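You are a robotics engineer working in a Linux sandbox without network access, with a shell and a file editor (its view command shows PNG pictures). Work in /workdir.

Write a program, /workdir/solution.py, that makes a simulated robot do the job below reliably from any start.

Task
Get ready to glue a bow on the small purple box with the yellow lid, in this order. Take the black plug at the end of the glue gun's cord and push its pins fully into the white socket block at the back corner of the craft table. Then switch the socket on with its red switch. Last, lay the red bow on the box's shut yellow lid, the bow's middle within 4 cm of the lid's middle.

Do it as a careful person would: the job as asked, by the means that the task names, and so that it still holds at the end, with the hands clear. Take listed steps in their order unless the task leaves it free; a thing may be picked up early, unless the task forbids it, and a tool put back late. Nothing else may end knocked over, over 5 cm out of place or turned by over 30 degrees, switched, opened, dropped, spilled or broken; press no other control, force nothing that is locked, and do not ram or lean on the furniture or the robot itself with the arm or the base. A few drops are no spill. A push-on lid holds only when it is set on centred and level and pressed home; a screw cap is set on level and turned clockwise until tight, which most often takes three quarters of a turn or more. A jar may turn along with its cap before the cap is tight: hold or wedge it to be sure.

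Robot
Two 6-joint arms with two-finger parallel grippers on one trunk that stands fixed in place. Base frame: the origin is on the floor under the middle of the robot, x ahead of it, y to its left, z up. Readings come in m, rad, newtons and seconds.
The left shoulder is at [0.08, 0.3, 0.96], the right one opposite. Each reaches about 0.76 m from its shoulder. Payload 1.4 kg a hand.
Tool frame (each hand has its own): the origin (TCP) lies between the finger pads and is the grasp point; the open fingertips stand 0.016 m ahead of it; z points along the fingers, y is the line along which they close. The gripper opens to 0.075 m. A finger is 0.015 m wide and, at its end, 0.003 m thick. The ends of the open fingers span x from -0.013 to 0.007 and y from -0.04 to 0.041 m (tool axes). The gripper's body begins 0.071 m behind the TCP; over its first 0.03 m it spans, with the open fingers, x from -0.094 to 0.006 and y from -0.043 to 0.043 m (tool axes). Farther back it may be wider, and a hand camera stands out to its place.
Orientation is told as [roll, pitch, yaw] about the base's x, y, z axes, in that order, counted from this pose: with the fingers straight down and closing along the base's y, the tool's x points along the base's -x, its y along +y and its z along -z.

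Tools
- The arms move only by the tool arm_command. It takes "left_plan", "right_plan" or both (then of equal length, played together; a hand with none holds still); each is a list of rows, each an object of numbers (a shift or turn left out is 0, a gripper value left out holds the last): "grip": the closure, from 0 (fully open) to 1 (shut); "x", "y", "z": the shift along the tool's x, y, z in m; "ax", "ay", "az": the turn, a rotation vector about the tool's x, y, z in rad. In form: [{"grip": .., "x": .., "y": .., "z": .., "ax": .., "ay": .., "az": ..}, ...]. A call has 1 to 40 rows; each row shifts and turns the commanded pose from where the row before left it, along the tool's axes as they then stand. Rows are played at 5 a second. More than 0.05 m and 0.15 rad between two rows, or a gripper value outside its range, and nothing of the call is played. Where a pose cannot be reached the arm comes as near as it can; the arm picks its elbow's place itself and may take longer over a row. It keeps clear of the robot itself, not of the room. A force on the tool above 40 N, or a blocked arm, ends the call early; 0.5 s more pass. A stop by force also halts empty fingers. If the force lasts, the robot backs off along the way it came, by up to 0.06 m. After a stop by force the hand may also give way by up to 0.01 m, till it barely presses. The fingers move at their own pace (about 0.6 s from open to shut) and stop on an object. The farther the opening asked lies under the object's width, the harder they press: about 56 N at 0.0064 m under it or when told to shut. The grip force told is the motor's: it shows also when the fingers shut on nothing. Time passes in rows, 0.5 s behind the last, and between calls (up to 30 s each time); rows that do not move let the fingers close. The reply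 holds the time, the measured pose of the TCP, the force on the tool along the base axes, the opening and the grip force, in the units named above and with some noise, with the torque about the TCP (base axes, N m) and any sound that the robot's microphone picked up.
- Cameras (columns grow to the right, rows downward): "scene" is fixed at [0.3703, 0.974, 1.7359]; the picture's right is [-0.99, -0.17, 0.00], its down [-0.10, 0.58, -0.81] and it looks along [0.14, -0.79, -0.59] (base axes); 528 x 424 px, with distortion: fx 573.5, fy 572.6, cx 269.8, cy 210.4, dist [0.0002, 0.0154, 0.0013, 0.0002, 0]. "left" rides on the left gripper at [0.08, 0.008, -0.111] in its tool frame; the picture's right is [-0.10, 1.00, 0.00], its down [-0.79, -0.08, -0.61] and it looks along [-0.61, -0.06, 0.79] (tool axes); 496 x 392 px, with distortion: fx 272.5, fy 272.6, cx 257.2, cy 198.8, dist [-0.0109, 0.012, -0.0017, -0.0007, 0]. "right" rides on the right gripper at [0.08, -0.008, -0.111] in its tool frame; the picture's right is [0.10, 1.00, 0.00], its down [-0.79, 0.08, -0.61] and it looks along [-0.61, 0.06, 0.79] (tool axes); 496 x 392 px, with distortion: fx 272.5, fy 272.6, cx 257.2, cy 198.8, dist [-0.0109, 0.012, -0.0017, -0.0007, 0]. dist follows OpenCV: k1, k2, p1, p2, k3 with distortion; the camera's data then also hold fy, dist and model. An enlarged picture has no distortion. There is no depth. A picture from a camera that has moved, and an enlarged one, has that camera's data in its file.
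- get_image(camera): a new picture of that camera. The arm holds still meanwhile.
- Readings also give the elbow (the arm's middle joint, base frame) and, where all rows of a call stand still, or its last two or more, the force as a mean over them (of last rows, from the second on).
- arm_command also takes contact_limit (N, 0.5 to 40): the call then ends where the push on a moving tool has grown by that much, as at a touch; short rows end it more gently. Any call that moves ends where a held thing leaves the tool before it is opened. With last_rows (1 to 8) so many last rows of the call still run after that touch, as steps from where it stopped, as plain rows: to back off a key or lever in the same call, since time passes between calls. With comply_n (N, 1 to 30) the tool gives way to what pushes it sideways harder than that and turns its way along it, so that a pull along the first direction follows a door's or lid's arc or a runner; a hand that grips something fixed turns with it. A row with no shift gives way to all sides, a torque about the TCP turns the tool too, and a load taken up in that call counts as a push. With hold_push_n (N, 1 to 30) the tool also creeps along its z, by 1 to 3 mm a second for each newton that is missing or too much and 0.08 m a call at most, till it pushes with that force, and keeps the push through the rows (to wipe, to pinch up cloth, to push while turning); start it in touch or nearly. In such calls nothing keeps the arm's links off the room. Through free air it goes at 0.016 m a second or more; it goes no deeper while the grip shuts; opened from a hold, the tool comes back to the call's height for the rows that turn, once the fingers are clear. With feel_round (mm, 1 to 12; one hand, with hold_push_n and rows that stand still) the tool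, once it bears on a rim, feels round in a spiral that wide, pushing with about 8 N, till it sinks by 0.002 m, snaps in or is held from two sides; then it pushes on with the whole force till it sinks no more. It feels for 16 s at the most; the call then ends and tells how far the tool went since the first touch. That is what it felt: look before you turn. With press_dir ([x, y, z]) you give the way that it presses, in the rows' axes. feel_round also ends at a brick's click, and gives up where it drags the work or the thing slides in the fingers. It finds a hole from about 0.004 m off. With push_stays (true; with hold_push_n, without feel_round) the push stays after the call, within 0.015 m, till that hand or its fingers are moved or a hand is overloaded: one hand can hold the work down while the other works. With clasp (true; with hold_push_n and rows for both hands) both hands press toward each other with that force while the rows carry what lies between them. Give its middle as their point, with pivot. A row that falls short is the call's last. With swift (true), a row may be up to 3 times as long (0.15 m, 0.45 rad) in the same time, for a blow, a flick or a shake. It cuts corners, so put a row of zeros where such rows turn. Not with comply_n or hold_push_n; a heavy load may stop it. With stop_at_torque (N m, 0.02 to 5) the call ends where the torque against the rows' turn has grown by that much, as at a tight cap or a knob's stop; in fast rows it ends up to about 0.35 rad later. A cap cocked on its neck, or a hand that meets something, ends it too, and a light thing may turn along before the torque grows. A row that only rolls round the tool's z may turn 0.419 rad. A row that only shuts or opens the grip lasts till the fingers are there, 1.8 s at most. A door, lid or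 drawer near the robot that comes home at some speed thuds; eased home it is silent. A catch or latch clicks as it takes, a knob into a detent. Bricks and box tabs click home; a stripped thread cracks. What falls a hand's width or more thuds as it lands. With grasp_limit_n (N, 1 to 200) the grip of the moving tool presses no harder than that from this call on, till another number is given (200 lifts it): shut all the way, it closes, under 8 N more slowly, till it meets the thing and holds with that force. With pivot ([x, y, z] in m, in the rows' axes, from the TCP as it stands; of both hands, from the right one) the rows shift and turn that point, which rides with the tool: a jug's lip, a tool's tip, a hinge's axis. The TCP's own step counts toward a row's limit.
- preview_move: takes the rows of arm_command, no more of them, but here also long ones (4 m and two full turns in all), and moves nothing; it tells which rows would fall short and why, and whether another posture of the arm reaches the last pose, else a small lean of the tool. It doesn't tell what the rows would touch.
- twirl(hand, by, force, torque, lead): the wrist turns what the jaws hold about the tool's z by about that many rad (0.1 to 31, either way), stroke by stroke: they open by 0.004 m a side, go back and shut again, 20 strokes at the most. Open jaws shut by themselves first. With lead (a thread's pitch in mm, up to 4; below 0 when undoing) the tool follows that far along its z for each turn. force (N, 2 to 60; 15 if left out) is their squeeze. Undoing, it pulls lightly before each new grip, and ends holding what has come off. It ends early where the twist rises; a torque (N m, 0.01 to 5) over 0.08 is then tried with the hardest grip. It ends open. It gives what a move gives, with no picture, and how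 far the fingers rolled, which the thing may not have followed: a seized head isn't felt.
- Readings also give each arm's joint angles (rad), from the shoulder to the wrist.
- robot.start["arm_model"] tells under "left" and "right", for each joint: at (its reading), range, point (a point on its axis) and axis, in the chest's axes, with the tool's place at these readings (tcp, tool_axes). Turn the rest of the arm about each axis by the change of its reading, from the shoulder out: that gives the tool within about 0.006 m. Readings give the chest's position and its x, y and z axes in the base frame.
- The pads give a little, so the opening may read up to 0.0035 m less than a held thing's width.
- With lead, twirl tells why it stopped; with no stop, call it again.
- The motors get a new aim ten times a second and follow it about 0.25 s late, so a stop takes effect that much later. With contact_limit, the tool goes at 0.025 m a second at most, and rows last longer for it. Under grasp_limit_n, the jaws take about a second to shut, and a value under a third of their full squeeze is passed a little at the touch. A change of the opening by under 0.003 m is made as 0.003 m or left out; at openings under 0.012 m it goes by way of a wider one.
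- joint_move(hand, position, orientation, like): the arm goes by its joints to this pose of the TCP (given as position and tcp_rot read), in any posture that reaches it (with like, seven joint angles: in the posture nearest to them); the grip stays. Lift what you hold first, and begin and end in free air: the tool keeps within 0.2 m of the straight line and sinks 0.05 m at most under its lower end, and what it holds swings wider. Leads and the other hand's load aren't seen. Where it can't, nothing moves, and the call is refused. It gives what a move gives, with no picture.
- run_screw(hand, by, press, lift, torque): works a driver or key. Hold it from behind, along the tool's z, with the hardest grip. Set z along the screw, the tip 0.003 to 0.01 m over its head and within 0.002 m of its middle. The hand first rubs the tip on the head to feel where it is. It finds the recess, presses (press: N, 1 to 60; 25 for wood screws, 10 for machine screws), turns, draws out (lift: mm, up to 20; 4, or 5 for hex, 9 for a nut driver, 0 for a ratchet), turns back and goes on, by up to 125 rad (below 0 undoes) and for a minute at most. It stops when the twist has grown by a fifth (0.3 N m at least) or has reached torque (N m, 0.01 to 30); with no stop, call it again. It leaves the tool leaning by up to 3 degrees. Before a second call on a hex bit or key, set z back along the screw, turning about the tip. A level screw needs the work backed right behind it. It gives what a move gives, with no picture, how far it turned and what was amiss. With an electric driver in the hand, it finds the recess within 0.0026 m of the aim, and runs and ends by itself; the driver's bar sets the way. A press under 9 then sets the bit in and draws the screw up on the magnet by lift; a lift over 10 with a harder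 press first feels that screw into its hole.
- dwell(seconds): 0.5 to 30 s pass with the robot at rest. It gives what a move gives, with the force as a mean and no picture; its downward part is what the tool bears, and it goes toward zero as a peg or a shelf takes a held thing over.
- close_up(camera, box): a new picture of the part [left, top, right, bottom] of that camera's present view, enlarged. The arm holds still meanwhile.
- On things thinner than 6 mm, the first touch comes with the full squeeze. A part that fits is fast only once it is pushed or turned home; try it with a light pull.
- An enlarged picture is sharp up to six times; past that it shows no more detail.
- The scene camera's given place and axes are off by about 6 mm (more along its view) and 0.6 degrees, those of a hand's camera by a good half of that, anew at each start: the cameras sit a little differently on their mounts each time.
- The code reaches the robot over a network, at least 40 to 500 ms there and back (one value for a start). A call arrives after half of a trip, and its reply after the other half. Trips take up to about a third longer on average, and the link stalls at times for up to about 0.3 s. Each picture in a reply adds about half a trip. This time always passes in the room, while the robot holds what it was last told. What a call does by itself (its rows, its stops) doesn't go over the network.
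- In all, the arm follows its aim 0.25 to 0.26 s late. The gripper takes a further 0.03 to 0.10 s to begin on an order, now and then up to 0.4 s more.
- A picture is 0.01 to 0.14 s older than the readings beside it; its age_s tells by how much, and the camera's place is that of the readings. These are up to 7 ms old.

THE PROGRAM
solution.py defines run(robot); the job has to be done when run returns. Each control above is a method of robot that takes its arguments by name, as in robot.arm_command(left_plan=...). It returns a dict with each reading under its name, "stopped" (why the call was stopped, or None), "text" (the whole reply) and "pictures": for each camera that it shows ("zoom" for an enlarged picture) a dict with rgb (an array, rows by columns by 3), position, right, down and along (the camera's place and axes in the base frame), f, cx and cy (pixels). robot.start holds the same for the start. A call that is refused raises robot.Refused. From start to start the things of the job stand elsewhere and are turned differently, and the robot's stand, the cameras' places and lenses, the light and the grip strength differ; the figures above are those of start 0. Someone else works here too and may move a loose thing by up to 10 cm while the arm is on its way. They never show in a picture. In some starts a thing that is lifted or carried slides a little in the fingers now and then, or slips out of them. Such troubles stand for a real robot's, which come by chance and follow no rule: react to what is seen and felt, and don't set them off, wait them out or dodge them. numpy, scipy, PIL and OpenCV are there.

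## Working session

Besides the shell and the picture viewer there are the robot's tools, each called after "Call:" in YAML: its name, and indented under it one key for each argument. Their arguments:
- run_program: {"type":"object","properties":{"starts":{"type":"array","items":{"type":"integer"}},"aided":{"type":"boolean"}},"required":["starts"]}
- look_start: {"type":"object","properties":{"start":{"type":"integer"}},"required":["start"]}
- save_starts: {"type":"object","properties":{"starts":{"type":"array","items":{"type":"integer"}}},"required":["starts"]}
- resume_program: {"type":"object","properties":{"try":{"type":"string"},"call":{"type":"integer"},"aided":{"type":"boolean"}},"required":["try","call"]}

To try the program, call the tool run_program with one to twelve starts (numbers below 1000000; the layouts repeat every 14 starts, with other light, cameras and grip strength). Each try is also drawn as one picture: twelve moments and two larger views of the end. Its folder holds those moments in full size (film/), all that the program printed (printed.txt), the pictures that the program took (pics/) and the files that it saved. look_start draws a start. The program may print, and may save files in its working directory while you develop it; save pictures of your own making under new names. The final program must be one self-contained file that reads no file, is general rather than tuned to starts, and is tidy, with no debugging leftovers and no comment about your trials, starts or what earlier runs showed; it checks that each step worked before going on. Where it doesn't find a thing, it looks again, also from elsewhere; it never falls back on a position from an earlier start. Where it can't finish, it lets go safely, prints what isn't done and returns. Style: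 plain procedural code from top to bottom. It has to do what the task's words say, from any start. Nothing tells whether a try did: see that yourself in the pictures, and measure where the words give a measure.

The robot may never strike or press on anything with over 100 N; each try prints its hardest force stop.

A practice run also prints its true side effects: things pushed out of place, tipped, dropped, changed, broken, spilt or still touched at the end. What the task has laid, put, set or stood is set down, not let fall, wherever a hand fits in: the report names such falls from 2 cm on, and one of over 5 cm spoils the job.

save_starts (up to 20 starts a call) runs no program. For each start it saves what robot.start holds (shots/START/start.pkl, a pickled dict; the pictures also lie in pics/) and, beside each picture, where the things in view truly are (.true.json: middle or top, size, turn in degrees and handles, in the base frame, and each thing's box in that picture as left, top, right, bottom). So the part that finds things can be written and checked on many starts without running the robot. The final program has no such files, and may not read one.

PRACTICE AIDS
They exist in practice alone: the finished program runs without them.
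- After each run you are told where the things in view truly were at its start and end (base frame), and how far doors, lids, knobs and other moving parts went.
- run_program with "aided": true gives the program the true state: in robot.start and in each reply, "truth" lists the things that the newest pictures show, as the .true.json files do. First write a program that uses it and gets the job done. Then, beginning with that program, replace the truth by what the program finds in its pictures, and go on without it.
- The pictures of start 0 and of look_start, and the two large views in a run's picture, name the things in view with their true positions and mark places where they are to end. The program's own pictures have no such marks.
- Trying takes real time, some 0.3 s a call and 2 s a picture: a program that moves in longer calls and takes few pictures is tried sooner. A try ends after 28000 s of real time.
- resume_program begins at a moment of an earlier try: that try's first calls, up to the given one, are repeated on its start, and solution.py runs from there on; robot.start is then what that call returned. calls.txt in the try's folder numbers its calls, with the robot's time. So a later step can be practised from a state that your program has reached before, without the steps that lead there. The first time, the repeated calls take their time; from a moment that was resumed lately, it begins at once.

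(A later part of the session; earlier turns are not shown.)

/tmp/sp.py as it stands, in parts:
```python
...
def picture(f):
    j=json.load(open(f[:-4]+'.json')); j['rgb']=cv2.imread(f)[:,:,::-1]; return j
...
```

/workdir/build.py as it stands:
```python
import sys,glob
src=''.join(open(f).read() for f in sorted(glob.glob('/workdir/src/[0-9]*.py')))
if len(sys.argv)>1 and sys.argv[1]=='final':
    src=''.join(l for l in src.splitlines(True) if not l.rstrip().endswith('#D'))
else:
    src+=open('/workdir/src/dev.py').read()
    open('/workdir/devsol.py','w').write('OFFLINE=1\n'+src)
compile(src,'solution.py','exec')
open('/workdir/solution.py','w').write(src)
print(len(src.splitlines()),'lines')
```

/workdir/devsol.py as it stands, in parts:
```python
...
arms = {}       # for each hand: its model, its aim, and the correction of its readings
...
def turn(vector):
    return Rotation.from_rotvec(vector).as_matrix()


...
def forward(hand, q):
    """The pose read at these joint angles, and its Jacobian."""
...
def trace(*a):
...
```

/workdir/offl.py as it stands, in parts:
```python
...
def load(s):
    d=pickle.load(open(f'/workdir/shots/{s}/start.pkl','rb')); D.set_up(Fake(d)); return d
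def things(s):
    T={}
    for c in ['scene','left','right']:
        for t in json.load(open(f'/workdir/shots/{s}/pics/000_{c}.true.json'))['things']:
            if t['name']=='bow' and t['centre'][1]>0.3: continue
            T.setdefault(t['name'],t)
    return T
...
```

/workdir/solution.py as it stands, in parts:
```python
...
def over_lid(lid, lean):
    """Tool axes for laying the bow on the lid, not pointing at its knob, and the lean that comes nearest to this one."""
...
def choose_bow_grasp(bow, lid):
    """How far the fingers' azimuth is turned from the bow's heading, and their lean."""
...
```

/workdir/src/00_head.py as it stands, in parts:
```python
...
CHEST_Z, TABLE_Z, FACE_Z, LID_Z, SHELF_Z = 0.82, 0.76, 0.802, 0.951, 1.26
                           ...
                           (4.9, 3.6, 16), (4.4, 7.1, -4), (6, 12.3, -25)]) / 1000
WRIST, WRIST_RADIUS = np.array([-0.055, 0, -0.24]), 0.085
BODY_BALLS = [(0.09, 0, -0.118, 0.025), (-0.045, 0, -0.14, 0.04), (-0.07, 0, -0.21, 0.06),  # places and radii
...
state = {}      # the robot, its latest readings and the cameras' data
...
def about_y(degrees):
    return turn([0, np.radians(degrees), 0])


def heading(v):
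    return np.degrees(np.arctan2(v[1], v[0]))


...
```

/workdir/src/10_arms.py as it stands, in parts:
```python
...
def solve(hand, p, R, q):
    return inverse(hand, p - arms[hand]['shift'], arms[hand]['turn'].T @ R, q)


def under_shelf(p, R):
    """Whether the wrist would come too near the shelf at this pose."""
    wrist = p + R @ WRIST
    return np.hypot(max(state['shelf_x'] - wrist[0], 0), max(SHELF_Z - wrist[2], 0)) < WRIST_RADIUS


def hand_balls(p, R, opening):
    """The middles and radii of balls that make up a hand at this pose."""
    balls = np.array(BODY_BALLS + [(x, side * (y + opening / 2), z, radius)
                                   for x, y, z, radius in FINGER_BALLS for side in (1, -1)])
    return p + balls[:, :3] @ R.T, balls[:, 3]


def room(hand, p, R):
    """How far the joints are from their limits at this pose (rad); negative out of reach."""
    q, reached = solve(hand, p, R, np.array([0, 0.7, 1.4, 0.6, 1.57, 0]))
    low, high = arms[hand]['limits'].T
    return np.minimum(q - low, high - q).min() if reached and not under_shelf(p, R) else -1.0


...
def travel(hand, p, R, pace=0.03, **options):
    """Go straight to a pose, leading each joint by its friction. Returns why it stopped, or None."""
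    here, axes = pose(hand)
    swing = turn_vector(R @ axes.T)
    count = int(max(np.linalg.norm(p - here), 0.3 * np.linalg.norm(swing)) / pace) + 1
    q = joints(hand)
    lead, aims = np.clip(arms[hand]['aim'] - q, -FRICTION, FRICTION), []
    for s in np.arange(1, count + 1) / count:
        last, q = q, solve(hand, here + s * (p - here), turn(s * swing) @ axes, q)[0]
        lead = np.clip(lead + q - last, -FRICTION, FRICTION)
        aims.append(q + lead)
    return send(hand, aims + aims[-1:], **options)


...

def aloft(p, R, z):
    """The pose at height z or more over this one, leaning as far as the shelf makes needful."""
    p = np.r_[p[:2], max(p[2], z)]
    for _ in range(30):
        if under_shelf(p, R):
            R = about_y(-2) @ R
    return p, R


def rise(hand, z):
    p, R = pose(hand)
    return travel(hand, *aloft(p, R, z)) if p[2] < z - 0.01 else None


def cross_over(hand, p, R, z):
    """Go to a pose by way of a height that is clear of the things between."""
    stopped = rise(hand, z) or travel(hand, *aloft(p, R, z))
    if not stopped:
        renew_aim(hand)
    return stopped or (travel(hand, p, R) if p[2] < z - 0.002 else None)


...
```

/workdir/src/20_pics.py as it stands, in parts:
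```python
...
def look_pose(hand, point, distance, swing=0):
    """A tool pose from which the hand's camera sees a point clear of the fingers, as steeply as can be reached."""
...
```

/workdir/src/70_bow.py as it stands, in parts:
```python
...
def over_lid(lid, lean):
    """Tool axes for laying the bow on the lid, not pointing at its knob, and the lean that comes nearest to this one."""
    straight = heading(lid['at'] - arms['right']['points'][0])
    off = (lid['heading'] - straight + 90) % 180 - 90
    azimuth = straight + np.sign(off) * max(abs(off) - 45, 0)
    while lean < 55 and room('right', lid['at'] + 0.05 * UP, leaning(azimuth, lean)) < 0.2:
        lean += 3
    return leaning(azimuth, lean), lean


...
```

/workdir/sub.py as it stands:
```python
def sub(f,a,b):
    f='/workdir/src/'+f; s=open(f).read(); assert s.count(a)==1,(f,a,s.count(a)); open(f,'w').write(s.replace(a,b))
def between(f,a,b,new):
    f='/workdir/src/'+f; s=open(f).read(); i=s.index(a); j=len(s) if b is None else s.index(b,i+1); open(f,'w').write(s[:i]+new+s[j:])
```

```bash
cd /workdir; grep -E "text:" runs/01[6-9]_*/trace.txt runs/02*/trace.txt | grep -v heard | cut -c1-170; grep -E "stop right" runs/01[6-9]_*/trace.txt runs/02*/trace.txt | cut -c1-150;  grep -E "^#(11[0-9]|12[0-2]) " runs/024_start109/trace.txt | cut -c1-170; sed -n '74,78p;118,121p' runs/024_start108/calls.txt; ls runs/024_start108/film; python3 - <<'EOF'
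import pickle,numpy as np
np.set_printoptions(precision=3,suppress=True)
d=pickle.load(open('shots/10/start.pkl','rb')); m=d['arm_model']['right']
print({k:np.round(v,3).tolist() for k,v in m.items() if k in('point','tcp','at')}, d['right_elbow'])
EOF
```

```text
runs/016_start38/trace.txt:#547    text: ['the right forearm leant on something, up to 8 N']
runs/016_start38/trace.txt:#552    text: ['the right forearm leant on something, up to 22 N']
runs/016_start38/trace.txt:#553    text: ['the right forearm leant on something, up to 13 N']
runs/016_start38/trace.txt:#554    text: ['the right forearm leant on something, up to 12 N']
runs/016_start38/trace.txt:#559    text: ['the right forearm leant on something, up to 8 N']
runs/016_start38/trace.txt:#563    text: ['the right forearm leant on something, up to 6 N']
runs/016_start38/trace.txt:#568    text: ['the right forearm leant on something, up to 24 N']
runs/016_start38/trace.txt:#570    text: ['the right forearm leant on something, up to 24 N']
runs/016_start38/trace.txt:#571    text: ['the right forearm leant on something, up to 22 N']
runs/016_start38/trace.txt:#575    text: ['the right forearm leant on something, up to 32 N']
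runs/016_start38/trace.txt:#585    text: ['the right forearm leant on something, up to 21 N']
runs/016_start38/trace.txt:#587    text: ['the right forearm leant on something, up to 39 N', 'hardest press of base, trunk or arm so far: 38 N']
runs/016_start38/trace.txt:#588    text: ['the right forearm leant on something, up to 39 N', 'hardest press of base, trunk or arm so far: 38 N']
runs/016_start38/trace.txt:#590    text: ['the right forearm leant on something, up to 14 N', 'hardest press of base, trunk or arm so far: 38 N']
runs/016_start38/trace.txt:#591    text: ['hardest press of base, trunk or arm so far: 38 N']
runs/016_start38/trace.txt:#593    text: ['the right forearm leant on something, up to 9 N', 'hardest press of base, trunk or arm so far: 38 N']
runs/016_start38/trace.txt:#597    text: ['the right forearm leant on something, up to 9 N', 'hardest press of base, trunk or arm so far: 38 N']
runs/016_start38/trace.txt:#598    text: ['hardest press of base, trunk or arm so far: 38 N']
runs/016_start38/trace.txt:#600    text: ['hardest press of base, trunk or arm so far: 38 N']
runs/016_start38/trace.txt:#601    text: ['hardest press of base, trunk or arm so far: 38 N']
runs/016_start38/trace.txt:#602    text: ['the right forearm leant on something, up to 31 N', 'hardest press of base, trunk or arm so far: 38 N']
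runs/016_start38/trace.txt:#603    text: ['hardest press of base, trunk or arm so far: 38 N']
runs/016_start38/trace.txt:#604    text: ['hardest press of base, trunk or arm so far: 38 N']
runs/016_start38/trace.txt:#605    text: ['the right forearm leant on something, up to 4 N', 'hardest press of base, trunk or arm so far: 38 N']
runs/016_start38/trace.txt:#607    text: ['the right forearm leant on something, up to 12 N', 'hardest press of base, trunk or arm so far: 38 N']
runs/016_start38/trace.txt:#609    text: ['the right forearm leant on something, up to 13 N', 'hardest press of base, trunk or arm so far: 38 N']
runs/016_start38/trace.txt:#613    text: ['hardest press of base, trunk or arm so far: 38 N']
runs/016_start38/trace.txt:#614    text: ['hardest press of base, trunk or arm so far: 38 N']
runs/016_start38/trace.txt:#615    text: ['hardest press of base, trunk or arm so far: 38 N']
runs/016_start38/trace.txt:#617    text: ['hardest press of base, trunk or arm so far: 38 N']
runs/016_start38/trace.txt:#618    text: ['hardest press of base, trunk or arm so far: 38 N']
runs/016_start38/trace.txt:#619    text: ['the right forearm leant on something, up to 40 N', 'hardest press of base, trunk or arm so far: 39 N']
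runs/016_start38/trace.txt:#620    text: ['the right forearm leant on something, up to 16 N', 'hardest press of base, trunk or arm so far: 39 N']
runs/016_start38/trace.txt:#621    text: ['the right forearm leant on something, up to 16 N', 'hardest press of base, trunk or arm so far: 39 N']
runs/016_start38/trace.txt:#622    text: ['hardest press of base, trunk or arm so far: 39 N']
runs/016_start38/trace.txt:#624    text: ['the right forearm leant on something, up to 10 N', 'hardest press of base, trunk or arm so far: 39 N']
runs/016_start38/trace.txt:#626    text: ['the right forearm leant on something, up to 13 N', 'hardest press of base, trunk or arm so far: 39 N']
runs/016_start38/trace.txt:#630    text: ['hardest press of base, trunk or arm so far: 39 N']
runs/016_start38/trace.txt:#631    text: ['hardest press of base, trunk or arm so far: 39 N']
runs/016_start38/trace.txt:#632    text: ['hardest press of base, trunk or arm so far: 39 N']
runs/016_start38/trace.txt:#633    text: ['hardest press of base, trunk or arm so far: 39 N']
runs/016_start38/trace.txt:#634    text: ['hardest press of base, trunk or arm so far: 39 N']
runs/016_start41/trace.txt:#89    text: ['the right forearm leant on something, up to 9 N']
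runs/016_start41/trace.txt:#119    text: ['the right forearm leant on something, up to 18 N']
runs/016_start41/trace.txt:#121    text: ['the right forearm leant on something, up to 5 N']
runs/016_start41/trace.txt:#144    text: ['the right forearm leant on something, up to 10 N']
runs/016_start41/trace.txt:#146    text: ['the right forearm leant on something, up to 11 N']
runs/016_start41/trace.txt:#148    text: ['the right forearm leant on something, up to 11 N']
runs/018_start66/trace.txt:#84    text: ['the right forearm leant on something, up to 10 N']
runs/018_start66/trace.txt:#88    text: ['the right forearm leant on something, up to 10 N']
runs/018_start66/trace.txt:#124    text: ['the right forearm leant on something, up to 10 N']
runs/018_start66/trace.txt:#153    text: ['the right forearm leant on something, up to 28 N']
runs/018_start69/trace.txt:#79    text: ['the right forearm leant on something, up to 19 N']
runs/018_start69/trace.txt:#83    text: ['the right forearm leant on something, up to 18 N']
runs/018_start69/trace.txt:#111    text: ['the right forearm leant on something, up to 13 N']
runs/018_start69/trace.txt:#139    text: ['the right forearm leant on something, up to 22 N']
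runs/018_start69/trace.txt:#141    text: ['the right forearm leant on something, up to 16 N']
runs/024_start108/trace.txt:#76    text: ['the right forearm leant on something, up to 15 N']
runs/024_start108/trace.txt:#80    text: ['the right forearm leant on something, up to 5 N']
runs/024_start108/trace.txt:#119    text: ['the right forearm leant on something, up to 12 N']
runs/016_start38/trace.txt:#552 stop right stopped in row 9 (right hand): the arm was blocked (forearm on something outside); the commanded pose is no
runs/016_start38/trace.txt:#554 stop right stopped in row 4 (right hand): the arm was blocked (forearm on something outside); the commanded pose is no
runs/016_start38/trace.txt:#568 stop right stopped in row 9 (right hand): the arm was blocked (forearm on something outside); the commanded pose is no
runs/016_start38/trace.txt:#570 stop right stopped in row 3 (right hand): the arm was blocked (forearm on something outside); the commanded pose is no
runs/016_start38/trace.txt:#575 stop right stopped in row 7 (right hand): the arm was blocked; the commanded pose is now the measured one
runs/016_start38/trace.txt:#585 stop right stopped in row 9 (right hand): the arm was blocked (forearm on something outside); the commanded pose is no
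runs/016_start38/trace.txt:#602 stop right stopped in row 9 (right hand): the arm was blocked (forearm on something outside); the commanded pose is no
runs/016_start38/trace.txt:#607 stop right stopped in row 3 (right hand): the arm was blocked; the commanded pose is now the measured one
runs/016_start38/trace.txt:#609 stop right stopped in row 3 (right hand): the arm was blocked; the commanded pose is now the measured one
runs/016_start38/trace.txt:#619 stop right stopped in row 9 (right hand): the arm was blocked (forearm on something outside); the commanded pose is no
runs/016_start38/trace.txt:#621 stop right stopped in row 5 (right hand): the arm was blocked; the commanded pose is now the measured one
runs/016_start38/trace.txt:#624 stop right stopped in row 3 (right hand): the arm was blocked; the commanded pose is now the measured one
runs/016_start38/trace.txt:#626 stop right stopped in row 3 (right hand): the arm was blocked; the commanded pose is now the measured one
runs/016_start41/trace.txt:#89 stop right stopped in row 6 (right hand): the force on the tool passed its limit at 40 N (the readings are from after t
runs/016_start41/trace.txt:#119 stop right stopped in row 7 (right hand): the arm was blocked; the commanded pose is now the measured one
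runs/018_start57/trace.txt:#166 stop right stopped in row 3 (right hand): the force on the tool passed its limit at 40 N (the readings are from after 
runs/018_start66/trace.txt:#124 stop right stopped in row 8 (right hand): the arm was blocked; the commanded pose is now the measured one
runs/018_start66/trace.txt:#153 stop right stopped in row 8 (right hand): the arm was blocked; the commanded pose is now the measured one
runs/018_start69/trace.txt:#111 stop right stopped in row 4 (right hand): the arm was blocked; the commanded pose is now the measured one
runs/024_start108/trace.txt:#76 stop right stopped in row 7 (right hand): the force on the tool passed its limit at 40 N (the readings are from after 
runs/024_start108/trace.txt:#119 stop right stopped in row 3 (right hand): the arm was blocked; the commanded pose is now the measured one
runs/024_start109/trace.txt:#118 stop right stopped in row 2 (right hand): the force on the tool passed its limit at 40 N (the readings are from after
#111   red [0.539 -0.235 0.827] 0.061 0.020 11.020 97.065
#111 see_bow 1 None
#111 bow error [3.2 4.1 -29.8]
#118 stop right stopped in row 2 (right hand): the force on the tool passed its limit at 40 N (the readings are from after the stop); the commanded pose is now the measur
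#118 touched [0.539 -0.237 0.823] [0.539 -0.235 0.827]
#119   red [0.538 -0.228 0.827] 0.063 0.020 11.130 97.715
#119 see_bow 1 None
#119 bow error [-1.6 8.1 0.3]
74 81.6 s arm_command
75 81.7 s get_image
76 85.7 s arm_command
77 85.7 s get_image
78 87.8 s get_image
118 130.2 s arm_command
119 131.3 s arm_command
120 131.3 s get_image
121 135.3 s arm_command
00_0s.png
01_11s.png
02_22s.png
03_39s.png
04_58s.png
05_77s.png
06_88s.png
07_105s.png
08_124s.png
09_147s.png
10_165s.png
11_178s.png
{'at': [-0.004, 0.466, 0.0, 1.628, 1.058, 1.576, -0.004], 'point': [[0.06, -0.3, -0.041], [0.08, -0.3, 0.0], [0.08, -0.3, 0.0], [0.199, -0.301, 0.236], [0.441, -0.302, 0.166], [0.48, -0.302, 0.091], [0.44, -0.302, 0.056]], 'tcp': [0.394, -0.302, -0.074]} [0.199, -0.3011, 1.1959]
```

```bash
cd /workdir && cat > shelf0.py <<'EOF'
import glob,pickle,re,numpy as np,offl
D=offl.D
SX={s:offl.things(s)['table socket']['centre'][:2] for s in range(14)}
def chain(arm,q):
    R,t,P=np.eye(3),np.zeros(3),[]
    for point,axis,a in zip(arm['points'],arm['axes'],q-arm['at']):
        st=D.turn(axis*a); P.append(R@point+t); t,R=R@(point-st@point)+t,R@st
    return np.array(P)
rows=[]
for d in sorted(glob.glob('runs/01[68]_*')+glob.glob('runs/02[124]_*')):
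    try: P=pickle.load(open(d+'/probes.pkl','rb'))
    except Exception: continue
    T=open(d+'/trace.txt').read(); s=int(d.split('start')[1]); sx,sy=SX[s%14]
    lean={int(m[1]):int(m[2]) for m in re.finditer(r"#(\d+) +text: \['the right forearm leant on something, up to (\d+)",T)}
    seen=set()
    for p in P:
        if p['view']['camera']=='right' and p['n'] not in seen:
            seen.add(p['n']); arm=p['arms']['right']; C=chain(arm,arm['aim'])
            rows.append((np.hypot(max(sx-0.04-C[3,0],0),max(1.26-C[3,2],0)),s,p['n'],lean.get(p['n']-1,0),C[3]-[sx,sy,0],C[2]-[sx,sy,0]))
rows.sort(key=lambda r:r[0])
k=0
for r in rows:
    if r[1]==38 and r[2]>590: continue
    if r[3] or k<28: print(f'{r[0]:.3f}',*r[1:4],r[4].round(3),r[5].round(3)); k+=not r[3]
EOF
python3 shelf0.py
```

```text
0.067 41 123 0 [-0.089 -0.799  1.214] [-0.328 -0.744  1.156]
0.085 66 125 10 [-0.125 -0.575  1.252] [-0.354 -0.647  1.174]
0.101 41 120 18 [-0.141 -0.705  1.267] [-0.384 -0.702  1.197]
0.102 108 120 12 [-0.142 -0.599  1.252] [-0.379 -0.662  1.192]
0.108 69 115 0 [-0.129 -0.792  1.199] [-0.375 -0.734  1.19 ]
0.110 66 132 0 [-0.126 -0.754  1.192] [-0.376 -0.72   1.193]
0.114 108 127 0 [-0.131 -0.761  1.191] [-0.38  -0.722  1.194]
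0.119 82 97 0 [-0.102 -0.554  1.159] [-0.347 -0.604  1.123]
0.119 69 112 13 [-0.159 -0.646  1.262] [-0.402 -0.682  1.204]
0.122 40 111 0 [-0.103 -0.578  1.156] [-0.351 -0.616  1.131]
0.124 96 165 0 [-0.1   -0.559  1.152] [-0.346 -0.606  1.122]
0.125 41 101 0 [-0.118 -0.59   1.162] [-0.361 -0.656  1.18 ]
0.127 69 90 0 [-0.104 -0.592  1.15 ] [-0.347 -0.655  1.171]
0.127 66 154 28 [-0.167 -0.748  1.305] [-0.395 -0.717  1.202]
0.129 66 95 0 [-0.071 -0.576  1.135] [-0.314 -0.643  1.14 ]
0.132 66 85 10 [-0.172 -0.759  1.314] [-0.395 -0.721  1.202]
0.133 108 88 0 [-0.073 -0.577  1.132] [-0.316 -0.644  1.141]
0.133 38 560 8 [-0.173 -0.797  1.302] [-0.395 -0.735  1.2  ]
0.135 69 80 19 [-0.175 -0.774  1.314] [-0.396 -0.727  1.201]
0.135 40 132 0 [-0.175 -0.743  1.247] [-0.412 -0.687  1.182]
0.138 104 114 0 [-0.178 -0.778  1.248] [-0.411 -0.691  1.206]
0.139 109 109 0 [-0.108 -0.563  1.139] [-0.356 -0.609  1.134]
0.139 39 117 0 [-0.113 -0.556  1.142] [-0.36  -0.607  1.139]
0.139 38 544 0 [-0.179 -0.755  1.315] [-0.403 -0.719  1.205]
0.140 38 576 32 [-0.18  -0.804  1.31 ] [-0.397 -0.737  1.201]
0.140 81 99 0 [-0.111 -0.554  1.139] [-0.358 -0.606  1.136]
0.140 108 77 15 [-0.18  -0.772  1.327] [-0.394 -0.727  1.2  ]
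0.142 96 243 0 [-0.181 -0.74   1.245] [-0.421 -0.685  1.188]
0.142 41 147 11 [-0.182 -0.788  1.318] [-0.399 -0.731  1.202]
0.143 108 152 0 [-0.183 -0.823  1.309] [-0.395 -0.745  1.198]
0.143 100 99 0 [-0.143 -0.569  1.161] [-0.391 -0.616  1.168]
0.144 86 220 0 [-0.149 -0.566  1.166] [-0.396 -0.615  1.172]
0.144 86 179 0 [-0.149 -0.565  1.167] [-0.397 -0.615  1.172]
0.144 69 140 22 [-0.184 -0.772  1.321] [-0.403 -0.725  1.204]
0.144 35 142 0 [-0.171 -0.773  1.2  ] [-0.414 -0.734  1.144]
0.144 82 134 0 [-0.184 -0.735  1.249] [-0.423 -0.682  1.19 ]
0.146 58 91 0 [-0.141 -0.561  1.155] [-0.388 -0.612  1.165]
0.147 77 130 0 [-0.173 -0.775  1.198] [-0.417 -0.734  1.148]
0.147 105 271 0 [-0.175 -0.77   1.2  ] [-0.419 -0.732  1.149]
0.149 34 130 0 [-0.188 -0.777  1.245] [-0.421 -0.688  1.21 ]
0.153 41 90 9 [-0.193 -0.781  1.327] [-0.408 -0.728  1.206]
0.301 41 145 10 [-0.341 -0.761  1.364] [-0.538 -0.694  1.221]
```

View /workdir/runs/024_start108/film/06_88s.png

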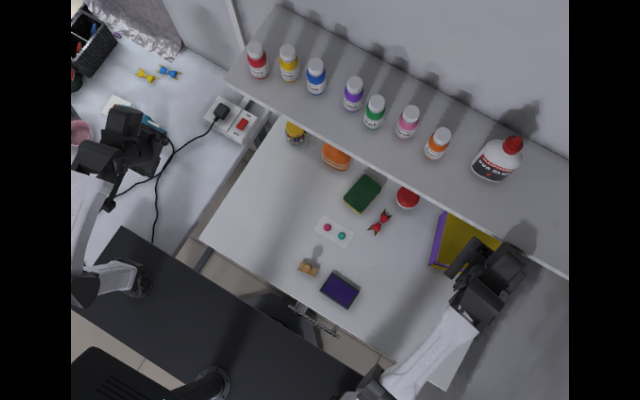

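```bash
cd /workdir && python3 - <<'EOF'
import re
s=open('shelf0.py').read()
s=s.replace("np.hypot(max(sx-0.04-C[3,0],0),max(1.26-C[3,2],0))","np.hypot(max(sx-0.04-C[4,0],0),max(1.26-C[4,2],0))").replace("C[2]-[sx,sy,0]))","C[4]-[sx,sy,0],np.degrees(np.arccos(-D.forward.__call__('right',arm['aim'])[1][2,2])) if not D.arms.update(right=arm) else 0,arm['aim'][4]))").replace("r[5].round(3))","r[5].round(3),round(r[6]),round(r[7],2))").replace("k<28","k<22")
exec(s)
EOF
```

```text
0.058 41 120 18 [-0.141 -0.705  1.267] [-0.076 -0.706  1.215] 24 1.66
0.059 66 125 10 [-0.125 -0.575  1.252] [-0.059 -0.554  1.204] 28 1.72
0.062 66 85 10 [-0.172 -0.759  1.314] [-0.102 -0.771  1.27 ] 30 1.57
0.065 69 80 19 [-0.175 -0.774  1.314] [-0.105 -0.789  1.27 ] 30 1.57
0.065 38 560 8 [-0.173 -0.797  1.302] [-0.105 -0.816  1.256] 29 1.46
0.066 108 120 12 [-0.142 -0.599  1.252] [-0.075 -0.581  1.204] 30 1.77
0.069 38 544 0 [-0.179 -0.755  1.315] [-0.109 -0.766  1.271] 30 1.57
0.069 69 112 13 [-0.159 -0.646  1.262] [-0.091 -0.636  1.213] 28 1.74
0.070 66 154 28 [-0.167 -0.748  1.305] [-0.108 -0.756  1.246] 19 1.43
0.072 41 147 11 [-0.182 -0.788  1.318] [-0.112 -0.806  1.275] 32 1.53
0.073 69 140 22 [-0.184 -0.772  1.321] [-0.113 -0.787  1.278] 31 1.58
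0.073 38 576 32 [-0.18  -0.804  1.31 ] [-0.113 -0.824  1.263] 29 1.44
0.074 108 77 15 [-0.18  -0.772  1.327] [-0.114 -0.786  1.277] 26 1.56
0.078 108 152 0 [-0.183 -0.823  1.309] [-0.118 -0.847  1.262] 29 1.37
0.081 41 123 0 [-0.089 -0.799  1.214] [-0.014 -0.816  1.179] 37 1.56
0.082 69 115 0 [-0.129 -0.792  1.199] [-0.05  -0.81   1.179] 47 1.54
0.088 41 90 9 [-0.193 -0.781  1.327] [-0.128 -0.798  1.277] 26 1.57
0.095 66 132 0 [-0.126 -0.754  1.192] [-0.047 -0.764  1.165] 45 1.82
0.095 108 127 0 [-0.131 -0.761  1.191] [-0.052 -0.773  1.166] 46 1.8
0.095 66 130 0 [-0.197 -0.711  1.234] [-0.118 -0.714  1.205] 45 1.89
0.097 108 125 0 [-0.198 -0.713  1.231] [-0.119 -0.716  1.204] 46 1.89
0.103 40 132 0 [-0.175 -0.743  1.247] [-0.115 -0.757  1.189] 19 1.62
0.106 35 142 0 [-0.171 -0.773  1.2  ] [-0.094 -0.786  1.169] 43 1.89
0.107 82 134 0 [-0.184 -0.735  1.249] [-0.123 -0.749  1.193] 20 1.61
0.108 105 271 0 [-0.175 -0.77   1.2  ] [-0.098 -0.782  1.169] 43 1.89
0.108 96 243 0 [-0.181 -0.74   1.245] [-0.121 -0.754  1.189] 20 1.61
0.109 77 130 0 [-0.173 -0.775  1.198] [-0.097 -0.787  1.167] 43 1.89
0.109 91 231 0 [-0.179 -0.767  1.201] [-0.102 -0.779  1.17 ] 43 1.89
0.115 104 114 0 [-0.178 -0.778  1.248] [-0.127 -0.797  1.184] 13 1.61
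0.115 109 142 0 [-0.192 -0.763  1.236] [-0.128 -0.782  1.186] 25 1.57
0.116 81 119 0 [-0.193 -0.759  1.236] [-0.129 -0.777  1.185] 25 1.58
0.116 96 241 0 [-0.218 -0.726  1.321] [-0.156 -0.739  1.266] 21 1.62
0.118 76 101 0 [-0.213 -0.757  1.321] [-0.158 -0.776  1.26 ] 16 1.62
0.118 104 112 0 [-0.213 -0.758  1.321] [-0.158 -0.778  1.26 ] 16 1.62
0.119 34 128 0 [-0.214 -0.76   1.321] [-0.159 -0.78   1.26 ] 16 1.63
0.232 41 145 10 [-0.341 -0.761  1.364] [-0.272 -0.784  1.324] 33 1.51
```

```bash
cd /workdir && python3 - <<'EOF'
import cv2
a=cv2.imread('runs/024_start108/film/06_88s.png')[190:400,380:570]; b=cv2.imread('runs/023_start87/film/10_360s.png')[60:270,380:570]; c=cv2.imread('runs/023_start87/film/10_360s.png')[150:360,170:360]
cv2.imwrite('pics/b.png',cv2.resize(cv2.hconcat([a,b,c]),None,fx=2.4,fy=2.4,interpolation=cv2.INTER_CUBIC))
EOF
```

```text
(no output)
```

View /workdir/pics/b.png

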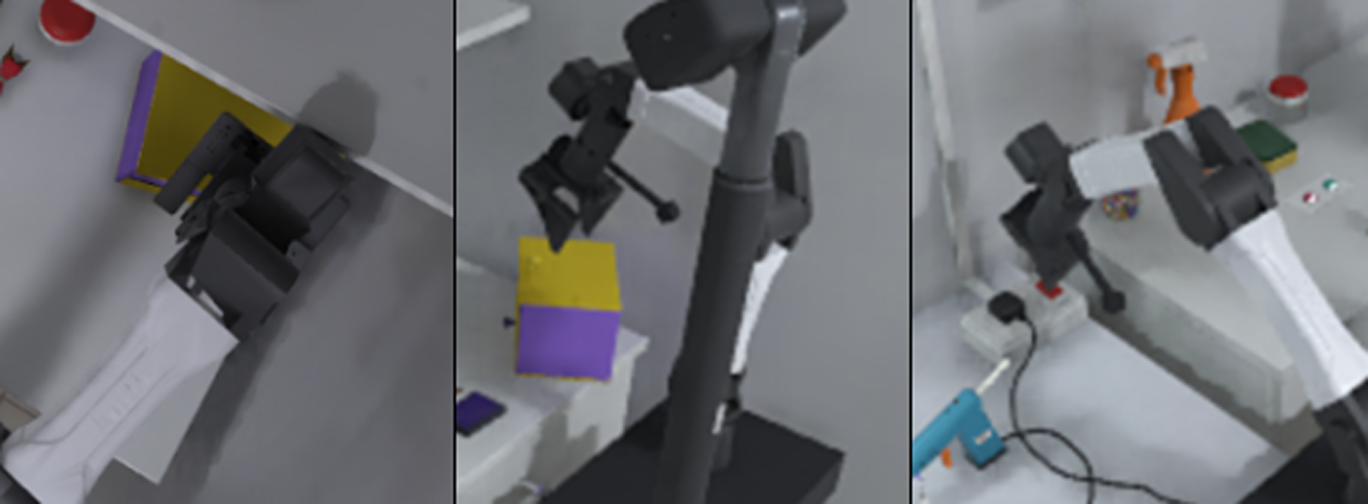

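```bash
cd /workdir && cat > /tmp/e3.py <<'EOF'
from sub import *
import re
s=open('src/20_pics.py').read(); s=re.sub(r"        if picture.get\('rgb'\) is not.*#D\n","",s); open('src/20_pics.py','w').write(s)
sub('00_head.py',"WRIST, WRIST_RADIUS = np.array([-0.055, 0, -0.24]), 0.085","WRIST, WRIST_RADIUS = np.array([-0.086, 0, -0.165]), 0.1     # the wrist's motor, with room to spare")
between('10_arms.py',"def under_shelf(","def hand_balls(",'''def under_shelf(hand, q):
    """Whether the wrist's motor, which does not roll with the tool, comes too near the shelf at these joint angles."""
    p, R, _ = forward(hand, np.r_[q[:5], 0])
    x, _, z = p + R @ WRIST
    return np.hypot(max(state['shelf_x'] - x, 0), max(SHELF_Z - z, 0)) < WRIST_RADIUS


def clear_of_shelf(hand, p, R, q):
    """Joint angles, from q on, for this pose, with the tool leaning as far as the shelf makes needful."""
    for lean in range(0, 50, 2):
        q = solve(hand, p, about_y(-lean) @ R, q)[0]
        if not under_shelf(hand, q):
            break
    return q


''')
sub('10_arms.py',"not under_shelf(p, R) else","not under_shelf(hand, q) else")
sub('10_arms.py',"last, q = q, solve(hand, here + s * (p - here), turn(s * swing) @ axes, q)[0]","last, q = q, clear_of_shelf(hand, here + s * (p - here), turn(s * swing) @ axes, q)")
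between('10_arms.py',"def aloft(","def rise(","")
sub('10_arms.py',"return travel(hand, *aloft(p, R, z)) if p[2] < z - 0.01 else None","return travel(hand, np.r_[p[:2], z], R) if p[2] < z - 0.01 else None")
sub('10_arms.py',"rise(hand, z) or travel(hand, *aloft(p, R, z))","rise(hand, z) or travel(hand, np.r_[p[:2], max(p[2], z)], R)")
EOF
cat sub.py; PYTHONPATH=.:$PYTHONPATH python3 /tmp/e3.py && python3 build.py && grep -n "aloft\|under_shelf" solution.py; cat > /tmp/t3.py <<'EOF'
import offl,numpy as np
D=offl.D; D.VERBOSE=False
for s in range(14):
    offl.load(s); T=offl.things(s); sx,sy=T['table socket']['centre'][:2]; D.state['shelf_x']=sx-0.04
    lid=dict(at=np.r_[T['keepsake box']['centre'][:2],D.LID_Z],heading=T['keepsake box']['yaw']); bow=dict(at=np.r_[T['bow']['centre'][:2],D.BOW_Z],heading=T['bow']['yaw'])
    def lk(h,pt,d):
        p,R=D.look_pose(h,np.array(pt),d); return f"{np.degrees(np.arccos(-R[2,2])):.0f}/{D.room(h,p,R):.2f}"
    sk,lean=D.choose_bow_grasp(bow,lid); R,l2=D.over_lid(lid,lean)
    print(s,sx,'lid',lid['at'][:2],'looks',lk('right',lid['at'],.3),lk('right',bow['at'],.3),lk('left',(sx,sy,.802),.22),lk('left',(.62,.35,.802),.36),lk('left',T['glue gun plug']['centre'],.21),'bow',sk,lean,'over',l2,round(D.room('right',lid['at']+[0,0,.05],R),2),'az',round(D.heading(R[:,2])))
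EOF
PYTHONPATH=.:$PYTHONPATH python3 /tmp/t3.py
```

```text
def sub(f,a,b):
    f='/workdir/src/'+f; s=open(f).read(); assert s.count(a)==1,(f,a,s.count(a)); open(f,'w').write(s.replace(a,b))
def between(f,a,b,new):
    f='/workdir/src/'+f; s=open(f).read(); i=s.index(a); j=len(s) if b is None else s.index(b,i+1); open(f,'w').write(s[:i]+new+s[j:])
1435 lines
164:def under_shelf(hand, q):
175:        if not under_shelf(hand, q):
191:    return np.minimum(q - low, high - q).min() if reached and not under_shelf(hand, q) else -1.0
0 0.68 lid [ 0.516 -0.433] looks 27/0.17 27/0.70 31/0.32 27/0.60 27/0.26 bow 180 15 over 21 0.21 az -16
1 0.68 lid [ 0.54  -0.414] looks 27/0.14 27/0.68 31/0.32 27/0.59 27/0.87 bow 10 25 over 25 0.27 az -26
2 0.63 lid [ 0.444 -0.415] looks 27/0.20 27/0.71 27/0.59 27/0.59 27/0.87 bow 0 15 over 15 0.24 az -17
3 0.63 lid [ 0.38  -0.451] looks 27/0.18 27/0.68 27/0.61 27/0.60 27/0.90 bow 0 15 over 15 0.31 az -25
4 0.68 lid [ 0.499 -0.423] looks 27/0.19 27/0.57 31/0.24 27/0.60 27/0.84 bow 10 35 over 35 0.54 az -53
5 0.63 lid [ 0.438 -0.476] looks 27/0.20 27/0.71 27/0.60 27/0.60 27/0.88 bow 0 15 over 18 0.21 az -63
6 0.58 lid [ 0.412 -0.444] looks 27/0.20 27/0.64 27/0.85 27/0.59 27/0.85 bow 180 15 over 15 0.28 az -22
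7 0.68 lid [ 0.624 -0.43 ] looks 35/0.35 27/0.67 31/0.21 27/0.59 27/0.76 bow 0 15 over 48 0.49 az -37
8 0.68 lid [ 0.502 -0.421] looks 27/0.18 27/0.54 31/0.33 27/0.60 27/0.90 bow 20 45 over 45 0.78 az -53
9 0.63 lid [ 0.471 -0.418] looks 27/0.20 27/0.71 27/0.61 27/0.60 27/0.89 bow 0 15 over 18 0.27 az -16
10 0.58 lid [ 0.589 -0.394] looks 39/0.59 27/0.69 27/0.83 27/0.59 27/0.73 bow 0 15 over 57 1.11 az -29
11 0.63 lid [ 0.501 -0.416] looks 27/0.19 27/0.69 27/0.59 27/0.59 27/0.73 bow 0 30 over 30 0.57 az -23
12 0.63 lid [ 0.493 -0.4  ] looks 27/0.19 27/0.70 27/0.60 27/0.60 27/0.73 bow 180 20 over 20 0.29 az -13
13 0.58 lid [ 0.592 -0.417] looks 39/0.58 27/0.71 27/0.83 27/0.59 27/0.87 bow 0 15 over 57 1.13 az -12
```

```bash
cd /workdir && sed -i "s/room('right', lid\['at'\] + 0.05 \* UP/room('right', lid['at'] + 0.03 * UP/" src/70_bow.py && python3 build.py && sed -i 's/\[0,0,.05\]/[0,0,.03]/' /tmp/t3.py && PYTHONPATH=.:$PYTHONPATH python3 /tmp/t3.py | sed 's/looks.*bow/bow/' && cat > summ.py <<'EOF'
import sys,glob,re
for f in sorted(glob.glob(f'runs/{sys.argv[1]}_*/trace.txt')):
    L=open(f).read().split('\n'); c=lambda k: sum(1 for l in L if re.match(r'#\d+ +'+k,l))
    held=[float(l.split()[2]) for l in L if re.match(r'#\d+ held',l)]
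    ch=[' '.join(l.split()[2:4]) for l in L if re.match(r'#\d+ choice',l)]
    laid=[l.split(None,2)[2] for l in L if re.match(r'#\d+ laid',l)]
    print(f[14:-10],'see',c('see_plug'),ch,'gr',c('grasp'),'tips',c('tips'),'held',min(held,default=0),'pr',c('pressed'),'ins',c('in socket'),'rock',c('rocker'),'bg',c('bow grasp'),'be',c('bow error'),'lid',c('lid'),'stops',' '.join(l.split()[0]+l.split()[2][0]+('B' if 'blocked' in l else 'F' if 'force' in l else 'SLIP' if 'left the tool' in l else l[-60:]) for l in L if re.match(r'#\d+ stop',l)),laid[-1:],' '.join(l.split()[0]+l.split("'")[1].replace('heard: ','') for l in L if 'text:' in l))
EOF
```

```text
1435 lines
0 0.68 lid [ 0.516 -0.433] bow 180 15 over 21 0.32 az -16
1 0.68 lid [ 0.54  -0.414] bow 0 20 over 23 0.3 az -26
2 0.63 lid [ 0.444 -0.415] bow 0 15 over 15 0.33 az -17
3 0.63 lid [ 0.38  -0.451] bow 0 10 over 10 0.28 az -25
4 0.68 lid [ 0.499 -0.423] bow 10 35 over 35 0.62 az -53
5 0.63 lid [ 0.438 -0.476] bow 0 15 over 15 0.23 az -63
6 0.58 lid [ 0.412 -0.444] bow 180 10 over 10 0.24 az -22
7 0.68 lid [ 0.624 -0.43 ] bow 0 15 over 42 0.31 az -37
8 0.68 lid [ 0.502 -0.421] bow 20 45 over 45 0.86 az -53
9 0.63 lid [ 0.471 -0.418] bow 0 15 over 15 0.27 az -16
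10 0.58 lid [ 0.589 -0.394] bow 0 15 over 42 0.74 az -29
11 0.63 lid [ 0.501 -0.416] bow 0 30 over 30 0.65 az -23
12 0.63 lid [ 0.493 -0.4  ] bow 180 20 over 20 0.38 az -13
13 0.58 lid [ 0.592 -0.417] bow 0 15 over 45 0.85 az -12
```

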